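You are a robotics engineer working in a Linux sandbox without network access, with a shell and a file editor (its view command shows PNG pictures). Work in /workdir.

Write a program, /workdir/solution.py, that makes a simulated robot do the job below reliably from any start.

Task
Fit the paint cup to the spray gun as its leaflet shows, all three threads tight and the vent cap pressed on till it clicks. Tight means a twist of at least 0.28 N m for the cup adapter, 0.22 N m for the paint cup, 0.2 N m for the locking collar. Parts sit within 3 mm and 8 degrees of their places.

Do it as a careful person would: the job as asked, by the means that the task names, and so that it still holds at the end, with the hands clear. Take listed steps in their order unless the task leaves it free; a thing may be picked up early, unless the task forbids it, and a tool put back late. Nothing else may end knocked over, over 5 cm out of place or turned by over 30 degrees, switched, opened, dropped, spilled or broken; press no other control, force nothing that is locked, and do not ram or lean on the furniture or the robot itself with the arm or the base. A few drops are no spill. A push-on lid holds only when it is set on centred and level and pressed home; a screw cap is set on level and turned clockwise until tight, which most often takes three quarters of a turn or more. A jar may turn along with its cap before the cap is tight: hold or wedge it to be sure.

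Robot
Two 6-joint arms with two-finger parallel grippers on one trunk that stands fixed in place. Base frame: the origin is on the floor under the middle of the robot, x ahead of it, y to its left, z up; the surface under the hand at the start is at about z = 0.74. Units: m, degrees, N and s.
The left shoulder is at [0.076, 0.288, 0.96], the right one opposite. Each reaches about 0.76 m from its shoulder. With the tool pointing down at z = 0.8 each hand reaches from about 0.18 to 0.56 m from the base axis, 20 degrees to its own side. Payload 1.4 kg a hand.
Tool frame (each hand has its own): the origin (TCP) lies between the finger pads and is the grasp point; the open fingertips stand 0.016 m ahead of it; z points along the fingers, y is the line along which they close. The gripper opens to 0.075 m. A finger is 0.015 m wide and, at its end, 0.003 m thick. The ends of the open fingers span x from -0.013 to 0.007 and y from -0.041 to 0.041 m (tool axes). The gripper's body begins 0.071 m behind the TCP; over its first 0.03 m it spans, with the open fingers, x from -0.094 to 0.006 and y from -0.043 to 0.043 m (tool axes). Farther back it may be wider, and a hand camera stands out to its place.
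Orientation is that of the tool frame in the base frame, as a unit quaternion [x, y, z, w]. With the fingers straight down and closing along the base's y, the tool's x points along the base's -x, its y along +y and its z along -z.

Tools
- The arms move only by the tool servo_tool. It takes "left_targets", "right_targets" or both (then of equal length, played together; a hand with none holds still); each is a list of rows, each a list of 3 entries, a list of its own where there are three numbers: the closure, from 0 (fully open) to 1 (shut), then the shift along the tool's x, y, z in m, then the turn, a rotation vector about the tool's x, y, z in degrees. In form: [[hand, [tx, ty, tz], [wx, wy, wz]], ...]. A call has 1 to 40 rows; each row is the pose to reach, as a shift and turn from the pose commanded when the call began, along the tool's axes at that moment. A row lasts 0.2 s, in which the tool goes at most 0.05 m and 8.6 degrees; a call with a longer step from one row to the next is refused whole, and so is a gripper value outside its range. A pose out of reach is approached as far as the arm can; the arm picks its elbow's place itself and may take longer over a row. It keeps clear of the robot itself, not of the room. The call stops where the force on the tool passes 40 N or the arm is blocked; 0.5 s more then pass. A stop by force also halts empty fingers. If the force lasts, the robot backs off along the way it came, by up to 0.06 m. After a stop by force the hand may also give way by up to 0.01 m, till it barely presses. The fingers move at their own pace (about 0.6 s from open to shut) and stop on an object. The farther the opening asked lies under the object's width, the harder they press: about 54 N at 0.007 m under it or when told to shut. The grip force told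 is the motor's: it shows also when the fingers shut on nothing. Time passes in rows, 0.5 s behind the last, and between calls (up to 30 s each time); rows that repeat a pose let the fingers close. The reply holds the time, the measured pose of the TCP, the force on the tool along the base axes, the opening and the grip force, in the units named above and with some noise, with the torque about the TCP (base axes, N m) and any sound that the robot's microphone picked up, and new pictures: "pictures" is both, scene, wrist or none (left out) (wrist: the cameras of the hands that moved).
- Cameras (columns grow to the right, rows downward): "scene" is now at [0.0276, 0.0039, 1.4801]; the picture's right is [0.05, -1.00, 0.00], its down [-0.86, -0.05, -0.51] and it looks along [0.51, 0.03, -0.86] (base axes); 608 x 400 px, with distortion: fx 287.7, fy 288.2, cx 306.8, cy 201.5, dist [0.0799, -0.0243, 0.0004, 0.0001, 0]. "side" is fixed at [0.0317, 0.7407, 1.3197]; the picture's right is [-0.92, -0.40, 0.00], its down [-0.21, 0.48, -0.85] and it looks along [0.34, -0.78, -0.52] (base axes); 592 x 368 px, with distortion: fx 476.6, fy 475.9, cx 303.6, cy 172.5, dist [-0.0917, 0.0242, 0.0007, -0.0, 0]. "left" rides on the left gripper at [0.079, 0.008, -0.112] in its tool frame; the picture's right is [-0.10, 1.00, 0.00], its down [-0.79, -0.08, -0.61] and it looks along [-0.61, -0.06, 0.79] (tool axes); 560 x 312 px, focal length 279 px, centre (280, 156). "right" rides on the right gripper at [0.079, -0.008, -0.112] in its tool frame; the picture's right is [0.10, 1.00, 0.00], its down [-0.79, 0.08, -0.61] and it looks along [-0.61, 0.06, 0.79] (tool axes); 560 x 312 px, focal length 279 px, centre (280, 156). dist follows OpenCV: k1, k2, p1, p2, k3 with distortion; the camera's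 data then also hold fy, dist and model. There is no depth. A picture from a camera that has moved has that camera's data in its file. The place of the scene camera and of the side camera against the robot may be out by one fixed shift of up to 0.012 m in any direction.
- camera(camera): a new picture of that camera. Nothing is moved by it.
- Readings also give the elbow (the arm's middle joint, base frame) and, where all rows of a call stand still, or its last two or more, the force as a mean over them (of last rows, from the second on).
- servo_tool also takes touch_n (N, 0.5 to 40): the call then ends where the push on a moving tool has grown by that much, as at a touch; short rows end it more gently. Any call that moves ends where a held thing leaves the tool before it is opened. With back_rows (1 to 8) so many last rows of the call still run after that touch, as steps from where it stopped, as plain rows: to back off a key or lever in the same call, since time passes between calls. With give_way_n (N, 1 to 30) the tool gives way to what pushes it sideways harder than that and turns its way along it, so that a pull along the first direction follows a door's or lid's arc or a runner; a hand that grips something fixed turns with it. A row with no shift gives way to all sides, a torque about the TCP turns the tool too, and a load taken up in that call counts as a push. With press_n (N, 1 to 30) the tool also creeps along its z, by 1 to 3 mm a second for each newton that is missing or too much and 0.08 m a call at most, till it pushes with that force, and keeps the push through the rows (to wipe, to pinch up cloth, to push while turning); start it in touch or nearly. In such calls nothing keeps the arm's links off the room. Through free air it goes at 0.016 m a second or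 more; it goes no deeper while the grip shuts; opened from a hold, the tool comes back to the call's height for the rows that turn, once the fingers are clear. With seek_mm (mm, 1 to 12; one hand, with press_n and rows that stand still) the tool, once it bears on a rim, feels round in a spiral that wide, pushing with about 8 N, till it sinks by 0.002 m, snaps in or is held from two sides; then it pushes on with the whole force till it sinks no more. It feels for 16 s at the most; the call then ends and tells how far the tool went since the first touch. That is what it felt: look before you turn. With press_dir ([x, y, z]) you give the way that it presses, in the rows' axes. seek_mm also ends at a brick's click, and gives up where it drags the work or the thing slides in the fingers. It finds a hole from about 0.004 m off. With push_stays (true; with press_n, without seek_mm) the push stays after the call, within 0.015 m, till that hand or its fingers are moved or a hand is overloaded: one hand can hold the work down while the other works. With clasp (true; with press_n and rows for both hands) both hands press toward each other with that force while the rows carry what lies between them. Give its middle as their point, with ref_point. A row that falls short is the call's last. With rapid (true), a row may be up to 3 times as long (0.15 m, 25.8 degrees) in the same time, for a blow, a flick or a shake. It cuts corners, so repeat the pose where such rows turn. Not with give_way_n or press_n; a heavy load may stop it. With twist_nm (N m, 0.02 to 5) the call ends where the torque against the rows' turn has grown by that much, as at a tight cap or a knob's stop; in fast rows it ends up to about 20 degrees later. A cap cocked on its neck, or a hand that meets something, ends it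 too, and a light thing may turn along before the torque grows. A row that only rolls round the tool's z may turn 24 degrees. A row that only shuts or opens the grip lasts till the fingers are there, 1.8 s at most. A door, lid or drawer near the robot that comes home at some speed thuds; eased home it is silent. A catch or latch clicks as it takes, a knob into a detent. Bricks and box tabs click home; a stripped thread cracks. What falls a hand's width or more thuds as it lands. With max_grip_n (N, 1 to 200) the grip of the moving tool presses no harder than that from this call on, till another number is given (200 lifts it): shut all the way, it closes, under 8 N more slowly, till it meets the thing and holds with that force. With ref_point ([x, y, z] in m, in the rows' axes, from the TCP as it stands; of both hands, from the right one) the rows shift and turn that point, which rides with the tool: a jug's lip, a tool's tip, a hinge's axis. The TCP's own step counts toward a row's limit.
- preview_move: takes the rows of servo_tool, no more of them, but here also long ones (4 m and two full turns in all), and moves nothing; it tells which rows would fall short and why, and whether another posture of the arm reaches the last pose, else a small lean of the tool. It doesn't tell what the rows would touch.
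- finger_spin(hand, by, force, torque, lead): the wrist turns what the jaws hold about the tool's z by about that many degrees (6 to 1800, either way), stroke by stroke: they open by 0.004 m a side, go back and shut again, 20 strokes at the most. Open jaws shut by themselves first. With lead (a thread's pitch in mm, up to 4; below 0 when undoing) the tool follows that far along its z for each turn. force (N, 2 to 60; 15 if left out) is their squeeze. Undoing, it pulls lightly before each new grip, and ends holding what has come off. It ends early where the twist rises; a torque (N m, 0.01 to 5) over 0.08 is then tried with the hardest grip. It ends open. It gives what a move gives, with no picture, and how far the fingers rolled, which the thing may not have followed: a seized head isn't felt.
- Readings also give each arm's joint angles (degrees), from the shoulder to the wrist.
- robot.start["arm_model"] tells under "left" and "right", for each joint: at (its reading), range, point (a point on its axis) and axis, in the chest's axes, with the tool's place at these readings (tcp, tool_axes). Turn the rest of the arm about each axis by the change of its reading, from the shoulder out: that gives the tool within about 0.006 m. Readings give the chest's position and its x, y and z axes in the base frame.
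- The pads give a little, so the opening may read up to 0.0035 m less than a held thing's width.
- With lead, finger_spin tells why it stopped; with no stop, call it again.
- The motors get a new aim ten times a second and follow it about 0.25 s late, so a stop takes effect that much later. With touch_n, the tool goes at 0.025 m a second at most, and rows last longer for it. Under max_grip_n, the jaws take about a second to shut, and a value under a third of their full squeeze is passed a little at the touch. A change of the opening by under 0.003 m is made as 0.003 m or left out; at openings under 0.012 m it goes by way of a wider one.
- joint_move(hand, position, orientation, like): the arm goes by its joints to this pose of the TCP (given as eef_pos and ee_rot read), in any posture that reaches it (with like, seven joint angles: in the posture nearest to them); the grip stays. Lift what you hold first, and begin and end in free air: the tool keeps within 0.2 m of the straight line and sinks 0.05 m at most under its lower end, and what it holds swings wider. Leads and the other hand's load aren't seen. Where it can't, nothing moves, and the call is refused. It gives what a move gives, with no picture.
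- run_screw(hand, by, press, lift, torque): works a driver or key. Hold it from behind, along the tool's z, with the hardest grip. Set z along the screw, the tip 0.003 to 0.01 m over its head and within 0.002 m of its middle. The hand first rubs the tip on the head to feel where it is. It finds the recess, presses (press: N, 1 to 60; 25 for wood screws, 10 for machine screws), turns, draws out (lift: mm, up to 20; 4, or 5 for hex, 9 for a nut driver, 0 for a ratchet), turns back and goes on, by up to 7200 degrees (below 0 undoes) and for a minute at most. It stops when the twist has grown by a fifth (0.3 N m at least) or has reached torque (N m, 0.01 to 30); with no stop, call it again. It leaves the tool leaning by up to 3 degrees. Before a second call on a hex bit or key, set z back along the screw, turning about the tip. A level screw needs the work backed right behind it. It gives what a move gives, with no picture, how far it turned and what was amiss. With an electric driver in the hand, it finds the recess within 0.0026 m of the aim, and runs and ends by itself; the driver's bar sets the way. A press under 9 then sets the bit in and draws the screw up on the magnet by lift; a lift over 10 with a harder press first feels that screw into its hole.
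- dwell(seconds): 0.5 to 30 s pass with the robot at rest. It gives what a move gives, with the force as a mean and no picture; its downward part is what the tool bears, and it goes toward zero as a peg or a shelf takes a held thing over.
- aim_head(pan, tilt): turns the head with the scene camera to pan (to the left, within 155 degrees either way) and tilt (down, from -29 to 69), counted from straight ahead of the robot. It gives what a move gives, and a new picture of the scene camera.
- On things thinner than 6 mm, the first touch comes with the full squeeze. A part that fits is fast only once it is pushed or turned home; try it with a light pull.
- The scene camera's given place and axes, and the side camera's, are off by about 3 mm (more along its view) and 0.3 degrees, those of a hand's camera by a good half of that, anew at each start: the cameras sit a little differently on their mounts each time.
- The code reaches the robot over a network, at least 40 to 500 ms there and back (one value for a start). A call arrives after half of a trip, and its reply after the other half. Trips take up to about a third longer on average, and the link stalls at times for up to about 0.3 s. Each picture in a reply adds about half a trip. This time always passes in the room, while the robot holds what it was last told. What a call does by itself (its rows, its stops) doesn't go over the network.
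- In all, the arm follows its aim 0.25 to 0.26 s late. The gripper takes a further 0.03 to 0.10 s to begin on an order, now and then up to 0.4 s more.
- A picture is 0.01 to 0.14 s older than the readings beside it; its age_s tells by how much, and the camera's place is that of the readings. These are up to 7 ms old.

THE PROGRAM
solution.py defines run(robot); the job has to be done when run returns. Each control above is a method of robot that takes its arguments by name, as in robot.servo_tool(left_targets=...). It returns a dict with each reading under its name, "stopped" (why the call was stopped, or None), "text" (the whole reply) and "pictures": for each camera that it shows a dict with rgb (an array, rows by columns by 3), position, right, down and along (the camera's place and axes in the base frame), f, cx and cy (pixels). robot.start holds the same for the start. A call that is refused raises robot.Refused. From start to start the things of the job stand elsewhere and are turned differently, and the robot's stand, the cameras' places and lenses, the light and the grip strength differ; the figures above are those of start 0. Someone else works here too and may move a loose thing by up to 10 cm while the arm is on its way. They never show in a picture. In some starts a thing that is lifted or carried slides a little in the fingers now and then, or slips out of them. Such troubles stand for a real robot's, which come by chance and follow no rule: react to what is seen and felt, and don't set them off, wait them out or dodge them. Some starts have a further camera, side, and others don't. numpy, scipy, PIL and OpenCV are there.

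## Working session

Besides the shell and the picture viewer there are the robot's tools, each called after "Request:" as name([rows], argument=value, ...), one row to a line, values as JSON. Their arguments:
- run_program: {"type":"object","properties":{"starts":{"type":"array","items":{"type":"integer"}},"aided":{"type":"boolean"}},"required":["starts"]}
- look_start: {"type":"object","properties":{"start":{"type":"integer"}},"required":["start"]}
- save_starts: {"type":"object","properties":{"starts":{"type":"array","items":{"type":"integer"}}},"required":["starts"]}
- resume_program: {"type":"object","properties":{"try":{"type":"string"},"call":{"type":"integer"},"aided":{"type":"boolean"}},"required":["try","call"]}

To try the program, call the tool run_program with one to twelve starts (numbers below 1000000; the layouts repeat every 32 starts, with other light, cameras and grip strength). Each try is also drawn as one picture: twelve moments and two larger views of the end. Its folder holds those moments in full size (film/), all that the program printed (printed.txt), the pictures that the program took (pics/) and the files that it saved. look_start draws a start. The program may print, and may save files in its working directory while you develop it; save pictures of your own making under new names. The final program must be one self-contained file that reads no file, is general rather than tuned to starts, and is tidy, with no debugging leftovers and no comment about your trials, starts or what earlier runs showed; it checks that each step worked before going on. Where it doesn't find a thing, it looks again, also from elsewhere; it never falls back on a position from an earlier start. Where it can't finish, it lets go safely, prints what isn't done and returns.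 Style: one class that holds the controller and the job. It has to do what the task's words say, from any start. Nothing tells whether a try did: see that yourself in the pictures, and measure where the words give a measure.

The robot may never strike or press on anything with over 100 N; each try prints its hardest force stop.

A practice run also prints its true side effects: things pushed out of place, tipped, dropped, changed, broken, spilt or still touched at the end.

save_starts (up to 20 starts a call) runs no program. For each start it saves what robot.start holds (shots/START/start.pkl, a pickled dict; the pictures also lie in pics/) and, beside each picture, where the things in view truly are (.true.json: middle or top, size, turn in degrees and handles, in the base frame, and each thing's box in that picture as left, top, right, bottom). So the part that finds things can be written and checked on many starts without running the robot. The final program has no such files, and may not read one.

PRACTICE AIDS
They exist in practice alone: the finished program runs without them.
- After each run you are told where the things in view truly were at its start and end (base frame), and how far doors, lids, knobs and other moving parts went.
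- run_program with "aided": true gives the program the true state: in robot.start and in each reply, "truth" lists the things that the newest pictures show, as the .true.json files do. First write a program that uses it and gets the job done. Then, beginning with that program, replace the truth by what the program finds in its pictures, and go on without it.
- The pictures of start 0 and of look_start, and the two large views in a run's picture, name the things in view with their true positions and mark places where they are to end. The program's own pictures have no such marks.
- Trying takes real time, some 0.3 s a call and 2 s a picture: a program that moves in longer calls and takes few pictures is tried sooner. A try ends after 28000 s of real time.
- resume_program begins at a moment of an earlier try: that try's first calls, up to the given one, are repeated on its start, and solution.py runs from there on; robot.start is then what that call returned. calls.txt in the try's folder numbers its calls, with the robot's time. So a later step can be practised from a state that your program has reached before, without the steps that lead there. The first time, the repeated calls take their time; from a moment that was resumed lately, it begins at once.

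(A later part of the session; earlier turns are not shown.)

```bash
cd /workdir && cat vis.py parts.py
```

```text
from geo import *

# ---------------------------------------------------------------- turned parts and their outlines
CELL = 0.00025


def solid(profile, colour):
    """A solid of revolution from its (radius, height) corners in mm, listed anticlockwise."""
    corners = np.array(profile, float) / 1000
    low, high, radius = corners[:, 1].min(), corners[:, 1].max(), corners[:, 0].max()
    steps = np.roll(corners, -1, axis=0) - corners
    r, z = np.meshgrid(np.arange(0, radius + 0.02, CELL), np.arange(low - 0.02, high + 0.02, CELL), indexing="ij")
    field, inside = np.full(r.shape, 1.0), np.zeros(r.shape, bool)
    for (r0, z0), (dr, dz) in zip(corners, steps):
        if r0 == 0 and dr == 0:
            continue
        t = np.clip(((r - r0) * dr + (z - z0) * dz) / (dr * dr + dz * dz), 0, 1)
        field = np.minimum(field, np.hypot(r - r0 - t * dr, z - z0 - t * dz))
        if dz:
            inside ^= ((z0 > z) != (z0 + dz > z)) & (r < r0 + (z - z0) * dr / dz)
    return Record(corners=corners, steps=steps, normals=unit(steps[:, ::-1] * [1, -1]), low=low, high=high,
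                  radius=radius, middle=(low + high) / 2, reach=np.hypot(radius, (high - low) / 2),
                  field=np.where(inside, -field, field).astype(np.float32), samples={}, colour=colour)


def body(shape, origin, axis=UP):
    return Record(shape=shape, origin=np.array(origin, float), axis=np.array(axis, float))


def middle(thing):
    return thing.origin + thing.shape.middle * thing.axis


def distance(thing, points):
    """Signed distance of points from a body's surface."""
    shape, offset = thing.shape, points - thing.origin
    z = offset @ thing.axis
    i = np.sqrt(np.maximum(np.einsum("...i,...i", offset, offset) - z * z, 0)) / CELL
    j = (z - shape.low + 0.02) / CELL
    ic, jc = np.minimum(i, shape.field.shape[0] - 1), np.clip(j, 0, shape.field.shape[1] - 1)
    return shape.field[(ic + 0.5).astype(int), (jc + 0.5).astype(int)] + np.hypot(i - ic, j - jc) * CELL


def hidden(points, rays, thing, count=40):
    """Which rays, leaving the points, pass through the body."""
    offset = middle(thing) - points
    along = np.einsum("ni,ni->n", offset, rays)
    half = np.sqrt(np.maximum(thing.shape.reach ** 2 - np.einsum("ni,ni->n", offset, offset) + along ** 2, 0))
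    near = np.flatnonzero((half > 0) & (along + half > 0))
    result = np.zeros(len(points), bool)
    if len(near):
        t = np.linspace(np.maximum(along - half, 0.0005)[near], (along + half)[near], count, axis=1)
        result[near] = distance(thing, points[near, None] + t[..., None] * rays[near, None]).min(1) < -0.00022
    return result


def outline_samples(shape, spacing):
    """Rows of (corner, share of the next side, angle or nan for a side's own limb)."""
    if spacing not in shape.samples:
        rows = []
        for i, ((r, _), step) in enumerate(zip(shape.corners, shape.steps)):
            if r > 0:
                n = max(10, int(2 * np.pi * r / spacing))
                rows += [(i, 0, (k + 0.5) * 2 * np.pi / n, 0) for k in range(n)]
            if shape.normals[i, 0] > 0.1:
                n = int(np.linalg.norm(step) / spacing + 0.3)
                rows += [(i, (k + 0.5) / n, 0, side) for k in range(n) for side in (-1, 1)]
        shape.samples[spacing] = np.array(rows).T
    return shape.samples[spacing]


def outline(thing, eye, spacing):
    """The edges of a body that an eye sees, in the body's own axes (u, v, axis)."""
    shape, frame = thing.shape, np.array([*across(thing.axis), thing.axis])
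    eye = frame @ (eye - thing.origin)
    out, bearing = np.hypot(*eye[:2]) + 1e-9, np.arctan2(eye[1], eye[0])
    index, share, angle, side = outline_samples(shape, spacing)
    index = index.astype(int)
    r, z = (shape.corners[index] + share[:, None] * shape.steps[index]).T
    after, before = shape.normals[index], shape.normals[index - 1]
    limb = side != 0
    cos = (after[:, 0] * r - after[:, 1] * (eye[2] - z)) / (np.maximum(after[:, 0], 0.01) * out)
    angle = np.where(limb, side * np.arccos(np.clip(cos, -1, 1)), angle)
    facing = [n[:, 0] * (out * np.cos(angle) - r) + n[:, 1] * (eye[2] - z) > 0 for n in (before, after)]
    convex = before[:, 0] * after[:, 1] - before[:, 1] * after[:, 0] > 0
    crease = facing[0] & facing[1] & ~limb
    keep = np.where(limb, np.abs(cos) < 1, crease | (convex & (facing[0] | facing[1])))
    radial = np.c_[np.cos(angle + bearing), np.sin(angle + bearing), np.zeros(len(r))]
    points = radial * r[:, None] + z[:, None] * UP
    keep[keep] = ~hidden(points[keep], unit(eye - points[keep]), body(shape, np.zeros(3)))
    tangent = np.where(limb[:, None], radial * -after[:, 1:] + after[:, :1] * UP, np.cross(UP, radial))
    mean = np.where(limb[:, None], after, after + before)
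    normal = radial * mean[:, :1] + mean[:, 1:] * UP
    points, tangent, normal = points[keep], tangent[keep], unit(normal[keep])
    beside = points + 0.001 * normal
    rim = ~crease[keep] & ~hidden(beside, unit(beside - eye), body(shape, np.zeros(3)), 24)
    return Record(points=points @ frame, tangent=tangent @ frame, normal=normal @ frame, rim=rim,
                  crease=crease[keep], index=index[keep], share=share[keep], radial=radial[keep] @ frame)


def hand_distance(points, width):
    """Rough signed distance of points, in tool axes, from the two fingers and their rail."""
    x, y, z = points[..., 0], np.abs(points[..., 1]) - width / 2, points[..., 2]
    finger = np.maximum.reduce([-y, y - finger_thickness(z), z - 0.016, x - 0.007, 0.7 * (finger_back(z) - x),
                                -0.085 - z])
    rail = np.maximum.reduce([z + 0.06, -0.09 - z, x - 0.008, -0.1 - x, y + width / 2 - 0.062])
    return np.minimum(finger, rail)


def behind_hand(points, eye, hand):
    """Which points a hand (place, axes, opening) hides from the eye."""
    place, axes, width = hand
    points, eye = (points - place) @ axes, (eye - place) @ axes
    result = np.zeros(len(points), bool)
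    for level in (width / 2, width / 2 + 0.003, width / 2 + 0.008, width / 2 + 0.016):
        for side in (-1, 1):
            t = (side * (level + 1e-5) - points[:, 1]) / (eye[1] - points[:, 1] + 1e-9)
            crossing = points + t[:, None] * (eye - points)
            crossing[:, 1] = side * (level + 0.0015)
            result |= (t > 0) & (t < 1) & (hand_distance(crossing, width) < 0.0012)
    for level in (-0.06, -0.085):
        t = (level - points[:, 2]) / (eye[2] - points[:, 2] + 1e-9)
        result |= (t > 0) & (t < 1) & (hand_distance(points + t[:, None] * (eye - points), width) < 0.002)
    return result


def project(view, points):
    local = (points - view.eye) @ view.axes
    flat = local[..., :2] / np.maximum(local[..., 2:], 0.01)
    if view.dist is not None:
        r2 = np.minimum((flat ** 2).sum(-1, keepdims=True), 2.0)
        flat = flat * (1 + view.dist[0] * r2 + view.dist[1] * r2 * r2)
    return flat * view.focal + view.centre


def in_picture(view, pixels, margin=3):
    height, width = view.rgb.shape[:2]
    return ((pixels > margin) & (pixels < [width - 1 - margin, height - 1 - margin])).all(-1)


def sample(image, pixels):
    """The image's values at an array of pixel places, rows by columns by 2."""
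    return cv2.remap(image, pixels.astype(np.float32), None, cv2.INTER_LINEAR, borderMode=cv2.BORDER_REPLICATE)


def seen_outline(thing, view, others=(), pixels=3.0):
    """The part of a body's outline that shows in a view, past the hands and other bodies."""
    metres = pixels * np.linalg.norm(middle(thing) - view.eye) / view.focal[0]
    edge = outline(thing, view.eye, 0.001 * 1.5 ** round(np.log(metres / 0.001) / np.log(1.5)))
    points = thing.origin + edge.points
    keep = in_picture(view, project(view, points)) & ((points - view.eye) @ view.axes[:, 2] > 0.03)
    edge.whole = len(points)
    for hand in view.hands:
        keep[keep] = ~behind_hand(points[keep], view.eye, hand)
    for other in others:
        keep[keep] = ~hidden(points[keep], unit(view.eye - points[keep]), other, 24)
    for name, value in vars(edge).items():
        if name != "whole":
            setattr(edge, name, value[keep])
    return edge


def edge_map(view):
    """Per pixel, how clear an edge it is, as a vector at twice the edge normal's angle."""
    if "edges" not in view.maps:
        mixed = view.image @ np.float32([[1 / 3, 0.87, -0.5], [1 / 3, -0.87, -0.5], [1 / 3, 0, 1]])
        dx, dy = (cv2.Sobel(mixed, -1, *order, scale=1 / 8) for order in ((1, 0), (0, 1)))
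        xx, yy, xy = (dx * dx).sum(2), (dy * dy).sum(2), (dx * dy).sum(2)
        strength = np.sqrt(xx + yy) + 1e-6
        crest = (strength / cv2.dilate(strength, np.ones((3, 3)))) ** 2
        clear = crest * strength / (strength + 0.03 * cv2.blur(mixed[..., 0], (5, 5)) + 1.5)
        view.maps["edges"] = np.dstack([xx - yy, 2 * xy]) * (clear / strength ** 2)[..., None]
    return view.maps["edges"]


def colour_map(view, colour):
    """Per pixel, from 0 to 1, how well it suits a colour: ranges of hue, saturation and brightness."""
    if colour not in view.maps:
        hue, saturation, value = cv2.split(cv2.cvtColor(view.image / np.float32(255), cv2.COLOR_RGB2HSV))
        saturation = saturation * value / (value + 0.03)
        suits = np.ones_like(hue)
        for level, (low, high), soft in zip(((hue + 60) % 360 - 60, saturation, value), colour, (6, 0.12, 0.1)):
            suits *= np.clip(0.5 + np.minimum(level - low, high - level) / soft, 0, 1)
        view.maps[colour] = suits
    return view.maps[colour]


def response(thing, view, others, radius):
    """How well a body's outline and colour suit the picture, for each shift of up to so many pixels."""
    edge = seen_outline(thing, view, others)
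    if len(edge.points) < 4:
        return np.zeros((2 * radius + 1,) * 2, np.float32), 0, edge.whole
    pixels, normals, _ = outline_pixels(view, thing.origin + edge.points, edge)
    low = np.floor(pixels.min(0)).astype(int) - 3
    size = np.ceil(pixels.max(0)).astype(int) + 4 - low
    stencil = np.zeros((size[1], size[0], 3), np.float32)
    marks = [(pixels, 0, normals[:, 0] ** 2 - normals[:, 1] ** 2), (pixels, 1, 2 * normals.prod(1)),
             (pixels - 1.5 * normals, 2, 0.2 + 0.2 * edge.rim), (pixels + 2 * normals, 2, -0.3 * edge.rim)]
    for places, channel, weights in marks:
        column, row = np.round(places - low).astype(int).T
        np.add.at(stencil, (row, column, channel), weights)
    cut = np.float32([[1, 0, radius - low[0]], [0, 1, radius - low[1]]])
    patch = np.dstack([cv2.warpAffine(layer, cut, tuple(size + 2 * radius), flags=cv2.INTER_NEAREST)
                       for layer in (edge_map(view), colour_map(view, thing.shape.colour))])
    return cv2.matchTemplate(patch, stencil, cv2.TM_CCORR), len(pixels), edge.whole


def search(things, views, span, others=()):
    """Shift bodies together, by up to a span, to where they suit all the views best."""
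    pivot, steps = middle(things[-1]), np.linspace(-span, span, 21)
    shifts = np.column_stack(combinations(steps, steps, steps))
    shifts = shifts[np.linalg.norm(shifts, axis=1) < 1.05 * span]
    total, count = np.zeros(len(shifts)), 10
    for view in views:
        moves = project(view, pivot + shifts) - project(view, pivot)
        radius = int(min(np.abs(moves).max(), 90)) + 2
        found = [response(thing, view, [t for t in [*things, *others] if t is not thing], radius) for thing in things]
        blur = 0.6 + (0.5 * view.slack + 0.03 * span) * view.focal[0] / np.linalg.norm(pivot - view.eye)
        scores = cv2.GaussianBlur(sum(one[0] for one in found), (0, 0), 0.7)
        scores = cv2.GaussianBlur(cv2.dilate(scores, np.ones((2 * int(blur / 1.5) + 1,) * 2)), (0, 0), blur / 2)
        total += sample(scores, moves[None] + radius)[0]
        count += sum(one[1] for one in found)
    total = total / count - 0.03 * (shifts ** 2).sum(1) / span ** 2
    displace(things, shifts[total.argmax()], np.eye(3), pivot)
    return total.max()


def outline_pixels(view, points, edge):
    """An outline in a picture: its pixels, outward normals, and how far a shift of a point moves it along them."""
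    pixels = project(view, points)
    normals = unit((project(view, points + 0.0005 * edge.tangent) - pixels)[:, ::-1] * [1, -1])
    local = (points - view.eye) @ view.axes
    pull = np.c_[normals, -(normals * local[:, :2]).sum(1) / local[:, 2]] @ view.axes.T * (view.focal[0] / local[:, 2:])
    sign = np.where((pull * edge.normal).sum(1) < 0, -1.0, 1.0)[:, None]
    return pixels, normals * sign, pull * sign


def edge_offsets(view, pixels, normals, reach):
    """Look along each normal for a step in the picture: its offset in pixels and how clear it is."""
    pitch = 0.5 if reach <= 4 else 1.0
    offsets = np.arange(-reach - 2 * pitch, reach + 2.1 * pitch, pitch)
    line = pixels[:, None] + offsets[:, None] * normals[:, None]
    sideways = (normals[:, ::-1] * [1, -1])[:, None]
    values = sum(sample(view.image, line + k * sideways) for k in (-1.0, 0.0, 1.0)) / 3
    slope = (values[:, 2:] - values[:, :-2]) / (2 * pitch)
    grey = slope.mean(2)
    strength = np.sqrt(grey ** 2 + 1.5 * ((slope - grey[..., None]) ** 2).sum(2))
    left, mid, right = strength[:, :-2], strength[:, 1:-1], strength[:, 2:]
    clear = mid / (mid + 0.03 * values[:, 2:-2].mean((1, 2))[:, None] + 1.5)
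    merit = clear * ((mid >= left) & (mid > right)) * np.exp(-0.5 * (offsets[2:-2] / (0.6 * reach)) ** 2)
    rows, best = np.arange(len(pixels)), merit.argmax(1)
    left, mid, right = left[rows, best], mid[rows, best], right[rows, best]
    fine = np.clip(0.5 * (right - left) / np.maximum(2 * mid - left - right, 1e-6), -0.5, 0.5)
    return offsets[best + 2] + fine * pitch, clear[rows, best] * (merit[rows, best] > 0)


def group(things, spread=0.01, lean=20.0):
    """Bodies that move as one, with how far (m, degrees) they may be from where they are now."""
    pivot = middle(things[-1])
    return Record(things=things, pivot=pivot, first_pivot=pivot, first_axis=things[0].axis,
                  spread=spread, lean=np.radians(lean), support=0.0, seen=0.0, shares=[])


def displace(things, shift, turn, pivot):
    for thing in things:
        thing.origin, thing.axis = pivot + shift + turn @ (thing.origin - pivot), turn @ thing.axis


def fit(groups, views, reaches=(4, 3, 2, 2), others=()):
    """Move the groups until their outlines lie on the pictures' edges; each camera may give a little."""
    first = 5 * len(groups)
    nudges, edges = np.zeros((len(views), 3)), {}
    everything = [thing for one in groups for thing in one.things] + list(others)
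    for step, reach in enumerate(reaches):
        normal, pulls = np.zeros((first + nudges.size,) * 2), np.zeros(first + nudges.size)
        for g, one in enumerate(groups):
            u, v = across(one.things[0].axis)
            tally = np.zeros((len(views), 3))
            for k, view in enumerate(views):
                columns = np.r_[5 * g:5 * g + 5, first + 3 * k:first + 3 * k + 3]
                for thing in one.things:
                    key = id(thing), k
                    if step % 2 == 0:
                        rest = [other for other in everything if other is not thing]
                        edges[key] = seen_outline(thing, view, rest, 4.0 if reach > 4 else 2.5), thing.axis
                    edge, axis = edges[key]
                    tally[k, 2] += edge.whole
                    if len(edge.points) < 4:
                        continue
                    points = thing.origin + edge.points @ rot(swing(axis, thing.axis)).T
                    pixels, normals, pull = outline_pixels(view, points + nudges[k], edge)
                    offset, clear = edge_offsets(view, pixels, normals, reach)
                    weight = 4 * (clear / reach) ** 2 / (1 + (offset / (0.3 * reach)) ** 2) ** 2
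                    lever = np.cross(points - one.pivot, pull)
                    slope = np.c_[pull, lever @ u, lever @ v, pull]
                    normal[np.ix_(columns, columns)] += (slope.T * weight) @ slope
                    pulls[columns] += slope.T @ (weight * offset)
                    tally[k, :2] += clear @ np.exp(-offset ** 2), len(offset)
            one.support, one.seen = tally[:, 0].sum() / (tally[:, 1].sum() + 5), tally[:, 1].sum()
            one.shares = tally
            back, own = swing(one.things[0].axis, one.first_axis), np.arange(5 * g, 5 * g + 5)
            prior = np.r_[np.ones(3) * one.spread, one.lean, one.lean] ** -2.0
            normal[own, own] += prior
            pulls[own] += prior * np.r_[one.first_pivot - one.pivot, back @ u, back @ v]
        prior, own = np.repeat([view.slack for view in views], 3) ** -2.0, np.arange(first, len(pulls))
        normal[own, own] += prior
        pulls[own] -= prior * nudges.ravel()
        change = np.linalg.solve(normal, pulls)
        nudges += change[first:].reshape(-1, 3)
        for one, step_of in zip(groups, change[:first].reshape(-1, 5)):
            displace(one.things, step_of[:3], rot(step_of[3:] @ np.array(across(one.things[0].axis))), one.pivot)
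            one.pivot = one.pivot + step_of[:3]
    return nudges
from vis import *

# ---------------------------------------------------------------- the kit, in the leaflet's order


def part(colour, profile, seat, entry, band, lowest, twist=0.0):
    """Heights in mm: of the part's foot over the inlet's boss when seated and at its first touch;
    the band to grip (radius, from, to) and the lowest the fingertips may go, over the part's foot."""
    return Record(shape=solid(profile, colour), seat=seat / 1000, entry=entry / 1000, band=np.array(band) / 1000,
                  lowest=lowest / 1000, twist=twist)


# Colours are ranges of hue (degrees), saturation and brightness.
ANY = (-999, 999)
RED, ORANGE = ((-15, 17), (0.4, 9), ANY), ((16, 33), (0.52, 9), ANY)
BRASS, YELLOW = ((27, 50), (0.6, 9), ANY), ((39, 62), (0.54, 9), ANY)
GREEN, BLUE = ((68, 150), (0.25, 9), ANY), ((205, 245), (0.3, 9), ANY)
WHITE, GREY, BLACK = (ANY, (-9, 0.24), (0.45, 9)), (ANY, (-9, 0.2), (0.12, 0.78)), (ANY, (-9, 0.4), (-9, 0.36))
WOOD = ((22, 48), (0.22, 0.62), (0.2, 9))
STEEL = (ANY, (-9, 0.25), ANY)
BOSS = solid([(0, -11), (10.8, -11), (10.8, 0), (0, 0)], RED)
SPIGOT = solid([(3.4, 0), (6, 0), (6, 14.6), (4.8, 16), (3.4, 16)], STEEL)
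PARTS = {
    "sealing ring": part(GREEN, [(6.1, 0), (10.9, 0), (10.9, 8), (6.1, 8)], 0, 16, (10.9, 0, 8), 1.2),
    "cup adapter": part(BRASS, [(6.3, 0), (13.4, 0), (13.4, 14), (9.3, 14), (9.3, 26), (6.3, 26)],
                        8, 16, (13.4, 0, 14), 2, twist=0.28),
    "plug filter": part(ORANGE, [(0, 0), (4.9, 0), (6, 1.1), (6, 3.8), (6, 10), (6, 14), (6, 20.2), (6, 22.9), (4.9, 24),
                         (0, 24)], 16, 34, (6, 1, 23), 13),
    "paint cup": part(GREY, [(9.4, 0), (13.1, 0), (13.1, 12.3), (25.7, 22.3), (25.7, 62), (22.9, 62), (22.9, 22.6),
                       (9.4, 20)], 22, 34, (25.7, 23, 62), 26, twist=0.22),
    "cup liner": part(WHITE, [(0, 0), (20.7, 0), (22.7, 2), (22.7, 36), (26, 36), (26, 45), (20.1, 45), (20.1, 3), (0, 3)],
                      48, 84, (26, 36, 45), 35),
    "paint strainer": part(YELLOW, [(16.7, 0), (19.8, 0), (19.8, 8.8), (25.9, 8.8), (25.9, 17), (16.7, 17)],
                           84.2, 93, (25.9, 8.8, 17), 8),
    "cup lid": part(BLUE, [(0, 0), (16.3, 0), (16.3, 6), (25.9, 6), (25.9, 9.8), (10.7, 9.8), (10.7, 20.5), (5.5, 20.5),
                     (5.5, 27.7), (4.6, 29), (0, 29)], 95.2, 101.2, (10.7, 9.8, 20.5), 11.5),
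    "locking collar": part(BLACK, [(26.5, 0), (29.1, 0), (29.1, 37), (17.7, 37), (17.7, 25), (26.5, 25)],
                           80, 105, (29.1, 0, 37), 4, twist=0.2),
    "vent cap": part(RED, [(5.8, 0), (9.9, 0), (9.9, 11.8), (8, 14), (0, 14), (0, 11), (5.8, 11)],
                     115.7, 124.2, (9.9, 0, 12), 2),
}
```

```bash
cd /workdir && cat job.py
```

```text
from parts import *
from slf import *

# ---------------------------------------------------------------- the room
CAMERA_PLACE = np.array([0.079, 0.0, -0.112])
PINCH = np.array([-0.001, 0.0, 0.010])
INLET_OVER_BOARD, BOARD_THICKNESS = 0.114, 0.009
GRIP_FORCE = 25
STIFFNESS = np.array([80.0, 80, 80, 10, 10, 10])
SURVEY = [(0.30, 0.38, 0.90, -10, 0, 0), (0.40, 0.33, 0.92, -60, 15, 15), (0.40, 0.22, 0.96, 5, 25, -15),
          (0.40, 0.10, 0.97, -45, 25, -10), (0.33, 0.0, 0.97, 20, 20, 0), (0.24, 0.08, 0.95, -10, 0, 20),
          (0.24, 0.2, 0.89, -50, 5, -15), (0.29, 0.25, 0.87, 15, -5, 10)]


def box(low, high, origin=np.zeros(3), axes=np.eye(3)):
    low, high = np.array(low), np.array(high)
    return Record(centre=origin + axes @ (low + high) / 2, half=(high - low) / 2, axes=axes)


def box_distance(block, points):
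    beyond = np.abs((points - block.centre) @ block.axes) - block.half
    return np.linalg.norm(np.maximum(beyond, 0), axis=-1) + np.minimum(beyond.max(-1), 0)


def segment_distance(a, b, points):
    share = np.clip(((points - a) * (b - a)).sum(-1) / ((b - a) ** 2).sum(-1), 0, 1)
    return np.linalg.norm(points - a - share[..., None] * (b - a), axis=-1)


def surface_points(shape):
    """Points round a part's outer corners, in its own axes."""
    angles = np.linspace(0, 2 * np.pi, 10, endpoint=False)
    return np.array([(r * np.cos(a), r * np.sin(a), z) for r, z in shape.corners[shape.normals[:, 0] > -0.5]
                     if r > 0 for a in angles])


def carried(thing, place, axes):
    """A body given in tool axes, in the base frame."""
    return body(thing.shape, place + axes @ thing.origin, axes @ thing.axis)


def in_tool(thing, place, axes):
    return body(thing.shape, (thing.origin - place) @ axes, thing.axis @ axes)


def grips(kit, pitch):
    """Ways to pinch a part with the fingers at this angle to its axis: level, length of contact, lowest level."""
    up = pointing(0, pitch)[2]
    dip = max((PINCH - corner) @ up for corner in ([0.006, 0, 0.016], [-0.007, 0, 0.016], [0.007, 0, 0]))
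    band, found = np.arange(kit.band[1], kit.band[2] + 1e-6, 0.0005), []
    for level in np.arange(kit.lowest + dip - 0.036, kit.band[2] + 0.008, 0.0015):
        x, _, z = (PINCH + (band - level)[:, None] * up).T
        contact = 0.0005 * ((x > -0.008) & (x < 0.006) & (z > -0.012) & (z < 0.0155)).sum()
        if contact >= 0.004:
            found.append((level, contact, level - dip))
    return found


def poses_round(thing, turns, pitch, level):
    """Tool poses that pinch a body at a level, from these bearings round its axis."""
    axes = np.column_stack([*across(thing.axis), thing.axis]) @ pointing(turns, pitch)
    return thing.origin + np.multiply.outer(level, thing.axis) - axes @ PINCH, axes


class SprayGunJob:
    """Drives both arms through the leaflet's steps, checking each one in the hand cameras."""

    def __init__(self, robot):
        self.robot, self.reply = robot, robot.start
        self.errors = {hand: np.zeros(len(ERROR_SPREAD)) for hand in SIDE}
        self.aim = {hand: self.read_pose(hand) for hand in SIDE}
        self.closure = dict.fromkeys(SIDE, 0.0)
        self.held = dict.fromkeys(SIDE)
        self.loose, self.stack, self.blocks = {}, [], []
        self.table = 0.74
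        self.random = np.random.default_rng(0)

    # ------------------------------------------------------------ readings and pictures

    def call(self, control, **arguments):
        self.reply = getattr(self.robot, control)(**arguments)
        return self.reply

    def read_pose(self, hand):
        return np.array(self.reply[hand + "_eef_pos"]), Rotation.from_quat(self.reply[hand + "_ee_rot"]).as_matrix()

    def read_joints(self, hand):
        return np.radians(self.reply[hand + "_joint angles"])[JOINTS]

    def width(self, hand):
        return self.reply[hand + "_grip_width"]

    def pose(self, hand):
        return corrected(SIDE[hand], self.read_joints(hand), self.errors[hand], *self.read_pose(hand))

    def joints(self, hand):
        return self.solve(hand, *self.pose(hand))

    def in_hand(self, hand):
        return carried(self.held[hand], *self.pose(hand))

    def look(self, *hands, rest=1):
        """Pictures from these hands' cameras, taken together with the arms at rest."""
        rows = {hand + "_targets": [[self.closure[hand], [0, 0, 0], [0, 0, 0]]] * rest for hand in hands}
        pictures = self.call("servo_tool", pictures="wrist", **rows)["pictures"]
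        return [self.view(hand, pictures[hand]) for hand in hands]

    def view(self, camera, picture):
        axes = Rotation.from_matrix(np.c_[picture["right"], picture["down"], picture["along"]]).as_matrix()
        view = Record(camera=camera, rgb=picture["rgb"], eye=np.array(picture["position"]), axes=axes,
                      image=cv2.GaussianBlur(picture["rgb"].astype(np.float32), (0, 0), 0.6),
                      focal=np.array([picture["f"], picture.get("fy", picture["f"])]), dist=picture.get("dist"),
                      centre=np.array([picture["cx"], picture["cy"]]) - 0.5, slack=0.004, maps={},
                      hands=[(*self.pose(hand), self.width(hand)) for hand in SIDE])
        if camera in SIDE:
            view.read_eye, view.read_axes, view.q, view.slack = view.eye, axes, self.read_joints(camera), 0.0007
            place_camera(view, self.errors[camera])
        return view

    # ------------------------------------------------------------ where the arms can be

    def solve(self, hand, place, axes):
        return inverse(SIDE[hand], place - arm_shift(SIDE[hand], self.errors[hand]), axes)

    def slack(self, hand, q):
        """How far (degrees) the joints are from their ends, from a stretched elbow and from a wrist's flip."""
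        read = q - self.errors[hand][:6]
        ends = np.degrees(np.minimum(read - JOINT_LOW, JOINT_HIGH - read)) - [0, 0, 0, 1.5, 20, 0]
        return np.minimum(ends.min(-1), np.degrees(q[..., 2]) - 24)

    def obstacles(self, skip=()):
        return [thing for thing in [*self.loose.values(), *self.stack] if all(thing is not one for one in skip)]

    def room_distance(self, points, skip=()):
        """Distance of points from the table and everything on it."""
        shape, points = points.shape[:-1], points.reshape(-1, 3)
        nearest = points[:, 2] - self.table
        for block in self.blocks:
            nearest = np.minimum(nearest, box_distance(block, points))
        for thing in self.obstacles(skip):
            offset = points - middle(thing)
            near = np.einsum("ni,ni->n", offset, offset) < (thing.shape.reach + 0.08) ** 2
            nearest[near] = np.minimum(nearest[near], distance(thing, points[near]))
        return nearest.reshape(shape)

    def balls(self, hand, q, width):
        return arm_balls(SIDE[hand], q, width) + arm_shift(SIDE[hand], self.errors[hand])

    def body_clearance(self, hand, q, width, other=True):
        """Room left between an arm and the robot's trunk, its own upper arm and the other arm."""
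        balls, joints = arm_balls(SIDE[hand], q - self.errors[hand][:6], width), forward(SIDE[hand], q)[2]
        trunk = np.linalg.norm(np.maximum(balls[..., ::2] - [0.16, 0.89], 0), axis=-1)
        shoulder, elbow = joints[..., None, 1, :], joints[..., None, 2, :]
        own = np.minimum(segment_distance(arm_base(SIDE[hand]) - 0.1 * UP, arm_base(SIDE[hand]), balls) - 0.065,
                         segment_distance(shoulder, elbow, balls) - 0.05)
        own[..., len(HAND_BALLS):] = 1
        nearest = (np.minimum(trunk, own) - BALL_RADII).min(-1)
        if other:
            far = arm_balls(SIDE[OTHER[hand]], self.read_joints(OTHER[hand]), self.width(OTHER[hand]))
            some = np.r_[0:len(HAND_BALLS) - 8:4, len(HAND_BALLS) - 8:len(BALL_RADII)]
            gaps = np.linalg.norm(balls[..., some, None, :] - far[some], axis=-1) - BALL_RADII[some]
            nearest = np.minimum(nearest, (gaps.min(-1) - BALL_RADII[some]).min(-1) - 0.025)
        return nearest

    def clearance(self, hand, q, width, skip=(), load=None, other=True):
        """Room left round an arm, and round what it carries, at these joint angles (any batch)."""
        nearest = (self.room_distance(self.balls(hand, q, width), skip) - BALL_RADII).min(-1)
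        if load is not None:
            place, axes = forward(SIDE[hand], q)[:2]
            local = load.origin + surface_points(load.shape) @ np.array([*across(load.axis), load.axis])
            points = (place + arm_shift(SIDE[hand], self.errors[hand]))[..., None, :] + local @ np.swapaxes(axes, -1, -2)
            nearest = np.minimum(nearest, self.room_distance(points, skip).min(-1))
        return np.minimum(nearest, self.body_clearance(hand, q, width, other) + 0.01)

    # ------------------------------------------------------------ moving

    def to_read(self, hand, q):
        """The pose that the readings show when the joints truly stand at q."""
        read = q - joint_errors(SIDE[hand], q, self.errors[hand])
        return forward(SIDE[hand], q - joint_errors(SIDE[hand], read, self.errors[hand]))[:2]

    def play(self, hand, poses, **options):
        """Send poses, as the readings tell them, as rows; returns why the call stopped, or None."""
        for start in range(0, len(poses), 40):
            batch, (place, axes) = poses[start:start + 40], self.aim[hand]
            rows = [[self.closure[hand], ((p - place) @ axes).tolist(), np.degrees(log(axes.T @ a)).tolist()]
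                    for p, a in batch]
            reply = self.call("servo_tool", **{hand + "_targets": rows}, **options)
            stopped = reply["stopped"] or ("out of reach" if "short by" in reply["text"] else None)
            self.aim[hand] = self.read_pose(hand) if stopped or "press_n" in options else batch[-1]
            if stopped:
                return stopped
        return None

    def slide(self, hand, shift, turn=np.zeros(3), pivot=None, step=0.02, rest=0, **options):
        """Move the tool from its present aim by a shift and a turn about a pivot, in the true base frame."""
        place, axes = self.pose(hand)
        pivot = place if pivot is None else pivot
        sweep = np.linalg.norm(shift) + np.linalg.norm(np.cross(turn, place - pivot))
        count = int(max(1, np.ceil(sweep / step), np.ceil(np.degrees(np.linalg.norm(turn)) / 8)))
        turns = rot(np.outer(np.arange(count + 1) / count, turn))
        places = pivot + np.outer(np.arange(count + 1) / count, shift) + turns @ (place - pivot)
        (p0, a0), *reads = [self.to_read(hand, q) for q in self.solve(hand, places, turns @ axes)]
        aim_place, aim_axes = self.aim[hand]
        poses = [(aim_place + p - p0, a @ a0.T @ aim_axes) for p, a in reads]
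        return self.play(hand, poses + poses[-1:] * rest, **options)

    def slide_to(self, hand, place, axes, **options):
        here, now = self.pose(hand)
        return self.slide(hand, place - here, log(axes @ now.T), **options)

    def settle(self, hand, place, axes, within=0.001):
        for _ in range(3):
            here, now = self.pose(hand)
            if np.linalg.norm(place - here) < within and np.linalg.norm(log(axes @ now.T)) < 0.02:
                return
            self.slide_to(hand, place, axes, rest=1)

    def route(self, hand, goal, width):
        """The shortest smooth joint path found that keeps clear of everything, or None."""
        start, t = self.joints(hand), np.linspace(0, 1, 21)[:, None]
        ends = self.clearance(hand, np.array([start, goal]), width, load=self.held[hand])
        line, lift = start + t * (goal - start), np.radians([0, -25, 0, 0, 0, 0])
        for spread in (0, 0.3, 0.6, 1.0, 1.0, 1.5, 1.5, 2.0, 2.0):
            bends = spread * (lift * self.random.random((40 if spread else 1, 2, 1, 1)) + self.random.normal(
                0, np.radians([20, 15, 25, 20, 12, 12]), (40 if spread else 1, 2, 1, 6)))
            paths = line + 3 * t * (1 - t) * ((1 - t) * bends[:, 0] + t * bends[:, 1])
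            paths = paths[self.slack(hand, paths).min(1) > min(2, self.slack(hand, start) - 0.1)]
            lengths = np.linalg.norm(np.diff(paths, axis=1) * [3, 3, 2, 1, 1, 0.7], axis=2).sum(1)
            for path in paths[np.argsort(lengths)]:
                gone = np.r_[0, np.linalg.norm(np.diff(forward(SIDE[hand], path)[0], axis=0), axis=1).cumsum()]
                needed = np.minimum(0.02, np.minimum(ends[0] + 0.15 * gone, ends[1] + 0.15 * (gone[-1] - gone)) - 0.002)
                if (self.clearance(hand, path, width, load=self.held[hand]) > needed).all():
                    return path
        return None

    def travel(self, hand, place, axes):
        """Go to a pose through free air."""
        width = OPEN * (1 - self.closure[hand]) if self.held[hand] is None else self.width(hand)
        path = self.route(hand, self.solve(hand, place, axes), width)
        if path is None:
            raise RuntimeError(f"the {hand} arm found no clear way")
        places, frames = forward(SIDE[hand], path)[:2]
        rows = np.maximum(np.linalg.norm(np.diff(places, axis=0), axis=1) / 0.04,
                          np.linalg.norm(log(frames[1:] @ np.swapaxes(frames[:-1], 1, 2)), axis=1) / 0.125)
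        done = np.r_[0, rows.cumsum()]
        marks = np.r_[np.linspace(0, max(done[-1] - 0.5, 0), int(done[-1]) + 2)[:-1] + min(0.3, done[-1]), 
                      max(done[-1] - 0.3, 0), done[-1]]
        poses = [self.to_read(hand, np.array([np.interp(mark, done, joint) for joint in path.T]))
                 for mark in np.sort(marks)]
        stopped = self.play(hand, self.lead_in(hand, poses[0]) + poses)
        if stopped:
            raise RuntimeError(f"the {hand} arm was stopped on its way: {stopped}")

    def lead_in(self, hand, pose):
        """Rows from the present aim toward a pose, where that is more than one row away."""
        place, axes = self.aim[hand]
        shift, turn = pose[0] - place, log(pose[1] @ axes.T)
        count = int(max(np.linalg.norm(shift) / 0.04, np.linalg.norm(turn) / 0.125)) + 1
        return [(place + shift * i / count, rot(turn * i / count) @ axes) for i in range(1, count)]

    def set_opening(self, hand, width, force=None):
        self.closure[hand] = float(np.clip(1 - width / OPEN, 0, 1))
        self.play(hand, [self.aim[hand]], **({"max_grip_n": force} if force else {}))

    def park(self, hand):
        if self.held[hand] is None:
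            self.closure[hand] = 0.0
        self.travel(hand, np.array([0.29, 0.33 * SIDE[hand], 0.98]), pointing(0, 10))

    def calibrate(self):
        """Look at the table from all round with each hand and work out what the readings are out by."""
        views = []
        for hand in SIDE:
            self.park(hand)
        for hand, side in SIDE.items():
            for x, y, z, yaw, tilt, roll in SURVEY:
                self.travel(hand, np.array([x, y * side, z]), pointing(yaw * side, tilt, roll * side))
                views += self.look(hand)
            self.park(hand)
        self.errors, agreeing = calibrate(views)
        if agreeing < 300:
            raise RuntimeError("the hand cameras could not be calibrated")
        return views

    def set_gun(self, inlet, heading):
        """Put the gun, its stand and the board into the room, from the inlet's place."""
        axes, foot = about(2, heading), inlet.origin - INLET_OVER_BOARD * UP
        self.stack, self.table = [inlet, body(SPIGOT, inlet.origin, inlet.axis)], foot[2] - BOARD_THICKNESS
        self.board = box((-0.15, -0.349, -0.05), (0.11, 0.351, 0), foot, axes)
        self.blocks = [self.board, box((-0.019, -0.083, 0), (0.019, 0.051, 0.106), foot, axes),
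                       box((-0.042, -0.095, 0), (0.042, 0.06, 0.008), foot, axes)]

    # ------------------------------------------------------------ planning views and grips

    def face(self, hand, target, span, elevation, avoid=(), skip=()):
        """Turn a camera on a point from about this far and this high (degrees), across other bearings."""
        yaw, tilt, away, sideways, ahead = combinations(np.arange(-120, 121, 12), np.arange(0, 81, 10),
                                                        span * np.array([1, 1.25, 1.6]), [-0.4, 0, 0.4], [0.35, 0.5])
        axes = pointing(yaw, tilt)
        rays = np.einsum("nij,nj->ni", axes, unit(np.c_[-ahead, sideways, np.ones(len(yaw))]))
        eyes = target - away[:, None] * rays
        places = eyes - axes @ CAMERA_PLACE
        q = self.solve(hand, places, axes)
        cost = (np.abs(np.degrees(np.arcsin(-rays[:, 2])) - elevation) / 20 + 2 * away / span + np.abs(sideways)
                + 0.25 * np.linalg.norm(q - self.joints(hand), axis=1) - ahead)
        for bearing in avoid:
            cost += 3 * np.abs(rays @ bearing) ** 2
        order = [i for i in np.argsort(cost) if self.slack(hand, q[i]) > 4]
        self.closure[hand] = 0.0
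        for start in range(0, len(order), 40):
            batch = np.array(order[start:start + 40])
            sight = target - np.linspace(0.04, away[batch], 16, axis=1)[..., None] * rays[batch, None]
            far = self.balls(OTHER[hand], self.joints(OTHER[hand]), self.width(OTHER[hand]))
            behind = np.linalg.norm(sight[:, 1:, None] - far, axis=-1) - BALL_RADII
            good = ((self.clearance(hand, q[batch], OPEN) > 0.02) & (behind.min((1, 2)) > 0.012)
                    & (self.room_distance(sight, skip).min(1) > 0.008))
            for i in batch[good][:3]:
                if self.route(hand, q[i], OPEN) is not None:
                    return self.travel(hand, places[i], axes[i])
        raise RuntimeError(f"the {hand} hand found nowhere to look from")

    def seat(self, name, rise=0.0):
        """Where a part belongs on the gun, or so far over that."""
        inlet = self.stack[0]
        return body(PARTS[name].shape, inlet.origin + (PARTS[name].seat + rise) * inlet.axis, inlet.axis)

    def free_turns(self, hand, goals, pitch, level, width, skip=()):
        """Bearings from which a grip can hold a part at all of these places, with the joints' slack there."""
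        turns = np.arange(0, 360, 5.0)
        q = np.array([self.solve(hand, *poses_round(goal, turns, pitch, level)) for goal in goals])
        slack = self.slack(hand, q).min(0)
        good = slack > 3
        if good.any():
            good[good] = self.clearance(hand, q[:, good], width, skip, other=False).min(0) > 0.0005
        return turns[good], slack[good]

    def pick_options(self, name, pitches):
        """Every clear way to grip a loose part where it lies."""
        thing, kit, options = self.loose[name], PARTS[name], []
        ways = [(pitch, *way) for pitch in pitches for way in grips(kit, pitch)]
        turn, way = combinations(np.arange(0, 360, 10.0), np.arange(len(ways)))
        pitch, level, contact, lowest = np.array(ways)[way].T
        places, axes = poses_round(thing, turn, pitch, level)
        opening = min(OPEN, 2 * kit.band[0] + 0.02)
        lean = np.degrees(np.arcsin(np.abs(axes[:, 2, 1])))
        for hand in SIDE:
            q = self.solve(hand, places, axes)
            slack = np.minimum(self.slack(hand, q), self.slack(hand, self.solve(hand, places + 0.03 * UP, axes)))
            index = np.flatnonzero((slack > 3) & (axes[:, 2, 2] < -0.3) & (lean < 45))
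            if not len(index):
                continue
            balls = self.balls(hand, q[index], opening)
            gaps = self.room_distance(balls, [thing]) - BALL_RADII
            tips = np.r_[HAND_BALLS[:, 2] > 0, np.zeros(len(LINK_SHARES), bool)]
            tip_gap, hand_gap = gaps[:, tips].min(1), gaps[:, ~tips].min(1)
            clear = (tip_gap > 0.0005) & (hand_gap > 0.004) & ((distance(thing, balls) - BALL_RADII).min(1) > 0.003)
            clear[clear] = self.body_clearance(hand, q[index[clear]], opening, other=False) > 0.003
            merit = (np.minimum(contact[index], 0.014) / 0.005 + np.minimum(hand_gap, 0.015) / 0.008
                     + np.minimum(tip_gap, 0.002) / 0.003 + np.minimum(slack[index], 15) / 15 - lean[index] / 30)
            options += [Record(hand=hand, place=places[i], axes=axes[i], pitch=pitch[i], level=level[i],
                               lowest=lowest[i], opening=opening, merit=score)
                        for i, score in zip(index[clear], merit[clear])]
        return sorted(options, key=lambda option: -option.merit)

    def plan_fitting(self, name):
        """The best grip with which a part can be both picked up and set on the gun, or None."""
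        kit, known, best = PARTS[name], {}, None
        goals = [self.seat(name), self.seat(name, kit.entry - kit.seat + 0.025)]
        for option in self.pick_options(name, [*range(0, 61, 5), 70, 80, 90]):
            if option.lowest < kit.lowest - 1e-6 or (best and option.merit + 2 < best.total):
                continue
            key = option.hand, option.pitch, option.level
            if key not in known:
                known[key] = self.free_turns(option.hand, goals, option.pitch, option.level,
                                             2 * kit.band[0] + 0.008, [self.loose[name]])
            option.turns, option.slacks = known[key]
            if len(option.turns):
                option.total = (option.merit + min(option.slacks.max(), 15) / 15 - option.pitch / 60
                                + min(len(option.turns), 20) / 20)
                best = option if best is None or option.total > best.total else best
        return best

    # ------------------------------------------------------------ picking up

    def back_off(self, hand, place, axes, width, gap=0.035, skip=()):
        """The shift, up or back along the fingers, that takes a hand most clearly away from a pose."""
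        shifts = gap * unit(np.array([UP, UP - axes[:, 2], -axes[:, 2]]))
        q = self.solve(hand, place + np.linspace(0.2, 1, 5)[:, None, None] * shifts, np.broadcast_to(axes, (5, 3, 3, 3)))
        room = self.clearance(hand, q, width, skip)
        merit = np.minimum(room.min(0), 0.004) + 0.1 * np.minimum(room[-1], 0.02) - (self.slack(hand, q).min(0) < 1)
        return shifts[np.argmax(merit - [0, 1e-5, 2e-5])]

    def pick(self, name, grip):
        """Pinch a loose part and lift it; False if it is no longer where it was, or was missed."""
        hand, thing, kit = grip.hand, self.loose[name], PARTS[name]
        shift = self.back_off(hand, grip.place, grip.axes, grip.opening, 0.03)
        self.closure[hand] = 1 - grip.opening / OPEN
        self.travel(hand, grip.place + shift, grip.axes)
        planned = middle(thing)
        views = self.look(hand)
        search([thing], views, 0.005, self.obstacles([thing]))
        seen = group([thing], 0.002, 3)
        fit([seen], views, others=self.obstacles([thing]))
        self.note("before", name, seen)
        place = grip.place + middle(thing) - planned
        self.slide_to(hand, place + 0.15 * shift, grip.axes, step=0.012, rest=1)
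        self.slide_to(hand, place, grip.axes, rest=1)
        self.settle(hand, place, grip.axes)
        self.set_opening(hand, 0, force=GRIP_FORCE)
        held = in_tool(self.loose.pop(name), *self.pose(hand))
        held.origin[1], held.axis = 0, unit(held.axis * [1, 0, 1])
        self.held[hand] = held
        self.slide(hand, 0.03 * UP, step=0.012)
        return abs(self.width(hand) - 2 * kit.band[0] + 0.001) < 0.004

    # ------------------------------------------------------------ fitting

    def holding_pose(self, hand, goal, bearing):
        """The tool pose that brings the held part to a goal, with the hand on the side that these tool axes have."""
        held = self.held[hand]
        axes = rot(swing(bearing @ held.axis, goal.axis)) @ bearing
        return goal.origin - axes @ held.origin, axes

    def watch(self, hand, span=0.004):
        """Measure the gun with what is on it, and the held part, in both hand cameras at once."""
        views = self.look(hand, OTHER[hand])
        thing = self.in_hand(hand)
        search([thing], views, span, self.stack)
        search(self.stack, views, 0.004, [thing])
        groups = [group(self.stack, 0.002, 1.0), group([thing], 0.003, 6)]
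        fit(groups, views)
        self.held[hand] = in_tool(thing, *self.pose(hand))
        return groups, views

    def lean_on(self, hand, places, axes, forces, point, **options):
        """Go through true tool poses while pushing with these forces at a point given in tool axes."""
        poses = []
        for place, frame, force in zip(places, axes, np.broadcast_to(forces, np.shape(places))):
            q = self.solve(hand, place, frame)
            tcp, _, joints, hinges = forward(SIDE[hand], q)
            poses.append(self.to_read(hand, q + np.cross(hinges, tcp + frame @ point - joints) @ force / STIFFNESS))
        return self.play(hand, self.lead_in(hand, poses[0]) + poses, **options)

    def offset(self, name, hand):
        """Where the held part's foot is from its seat: sideways, and how high."""
        seat = self.seat(name)
        off = self.in_hand(hand).origin - seat.origin
        return off - (off @ seat.axis) * seat.axis, off @ seat.axis

    def bring(self, name, grip):
        """Carry the held part to just over the gun, with the other hand watching."""
        hand, kit = grip.hand, PARTS[name]
        top = max(self.stack, key=lambda thing: thing.origin[2] + thing.shape.high)
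        over = (top.origin - self.stack[0].origin) @ top.axis + top.shape.high - kit.seat
        good = grip.turns[grip.slacks >= min(grip.slacks.max() - 2, 15)]
        bearings = poses_round(self.seat(name), good, grip.pitch, grip.level)[1]
        bearing = bearings[np.argmax(bearings[:, :, 1] @ pointing(-45 * SIDE[hand], 0)[:, 1])]
        self.travel(hand, *self.holding_pose(hand, self.seat(name, over + 0.014), bearing))
        target = self.seat(name, kit.entry - kit.seat).origin
        self.face(OTHER[hand], target, 0.2, 15, [unit(self.pose(hand)[1][:, 2] * [1, 1, 0])], self.stack)
        self.note("line", name, *self.watch(hand, 0.01), np.zeros(3), 0)
        return bearing
```

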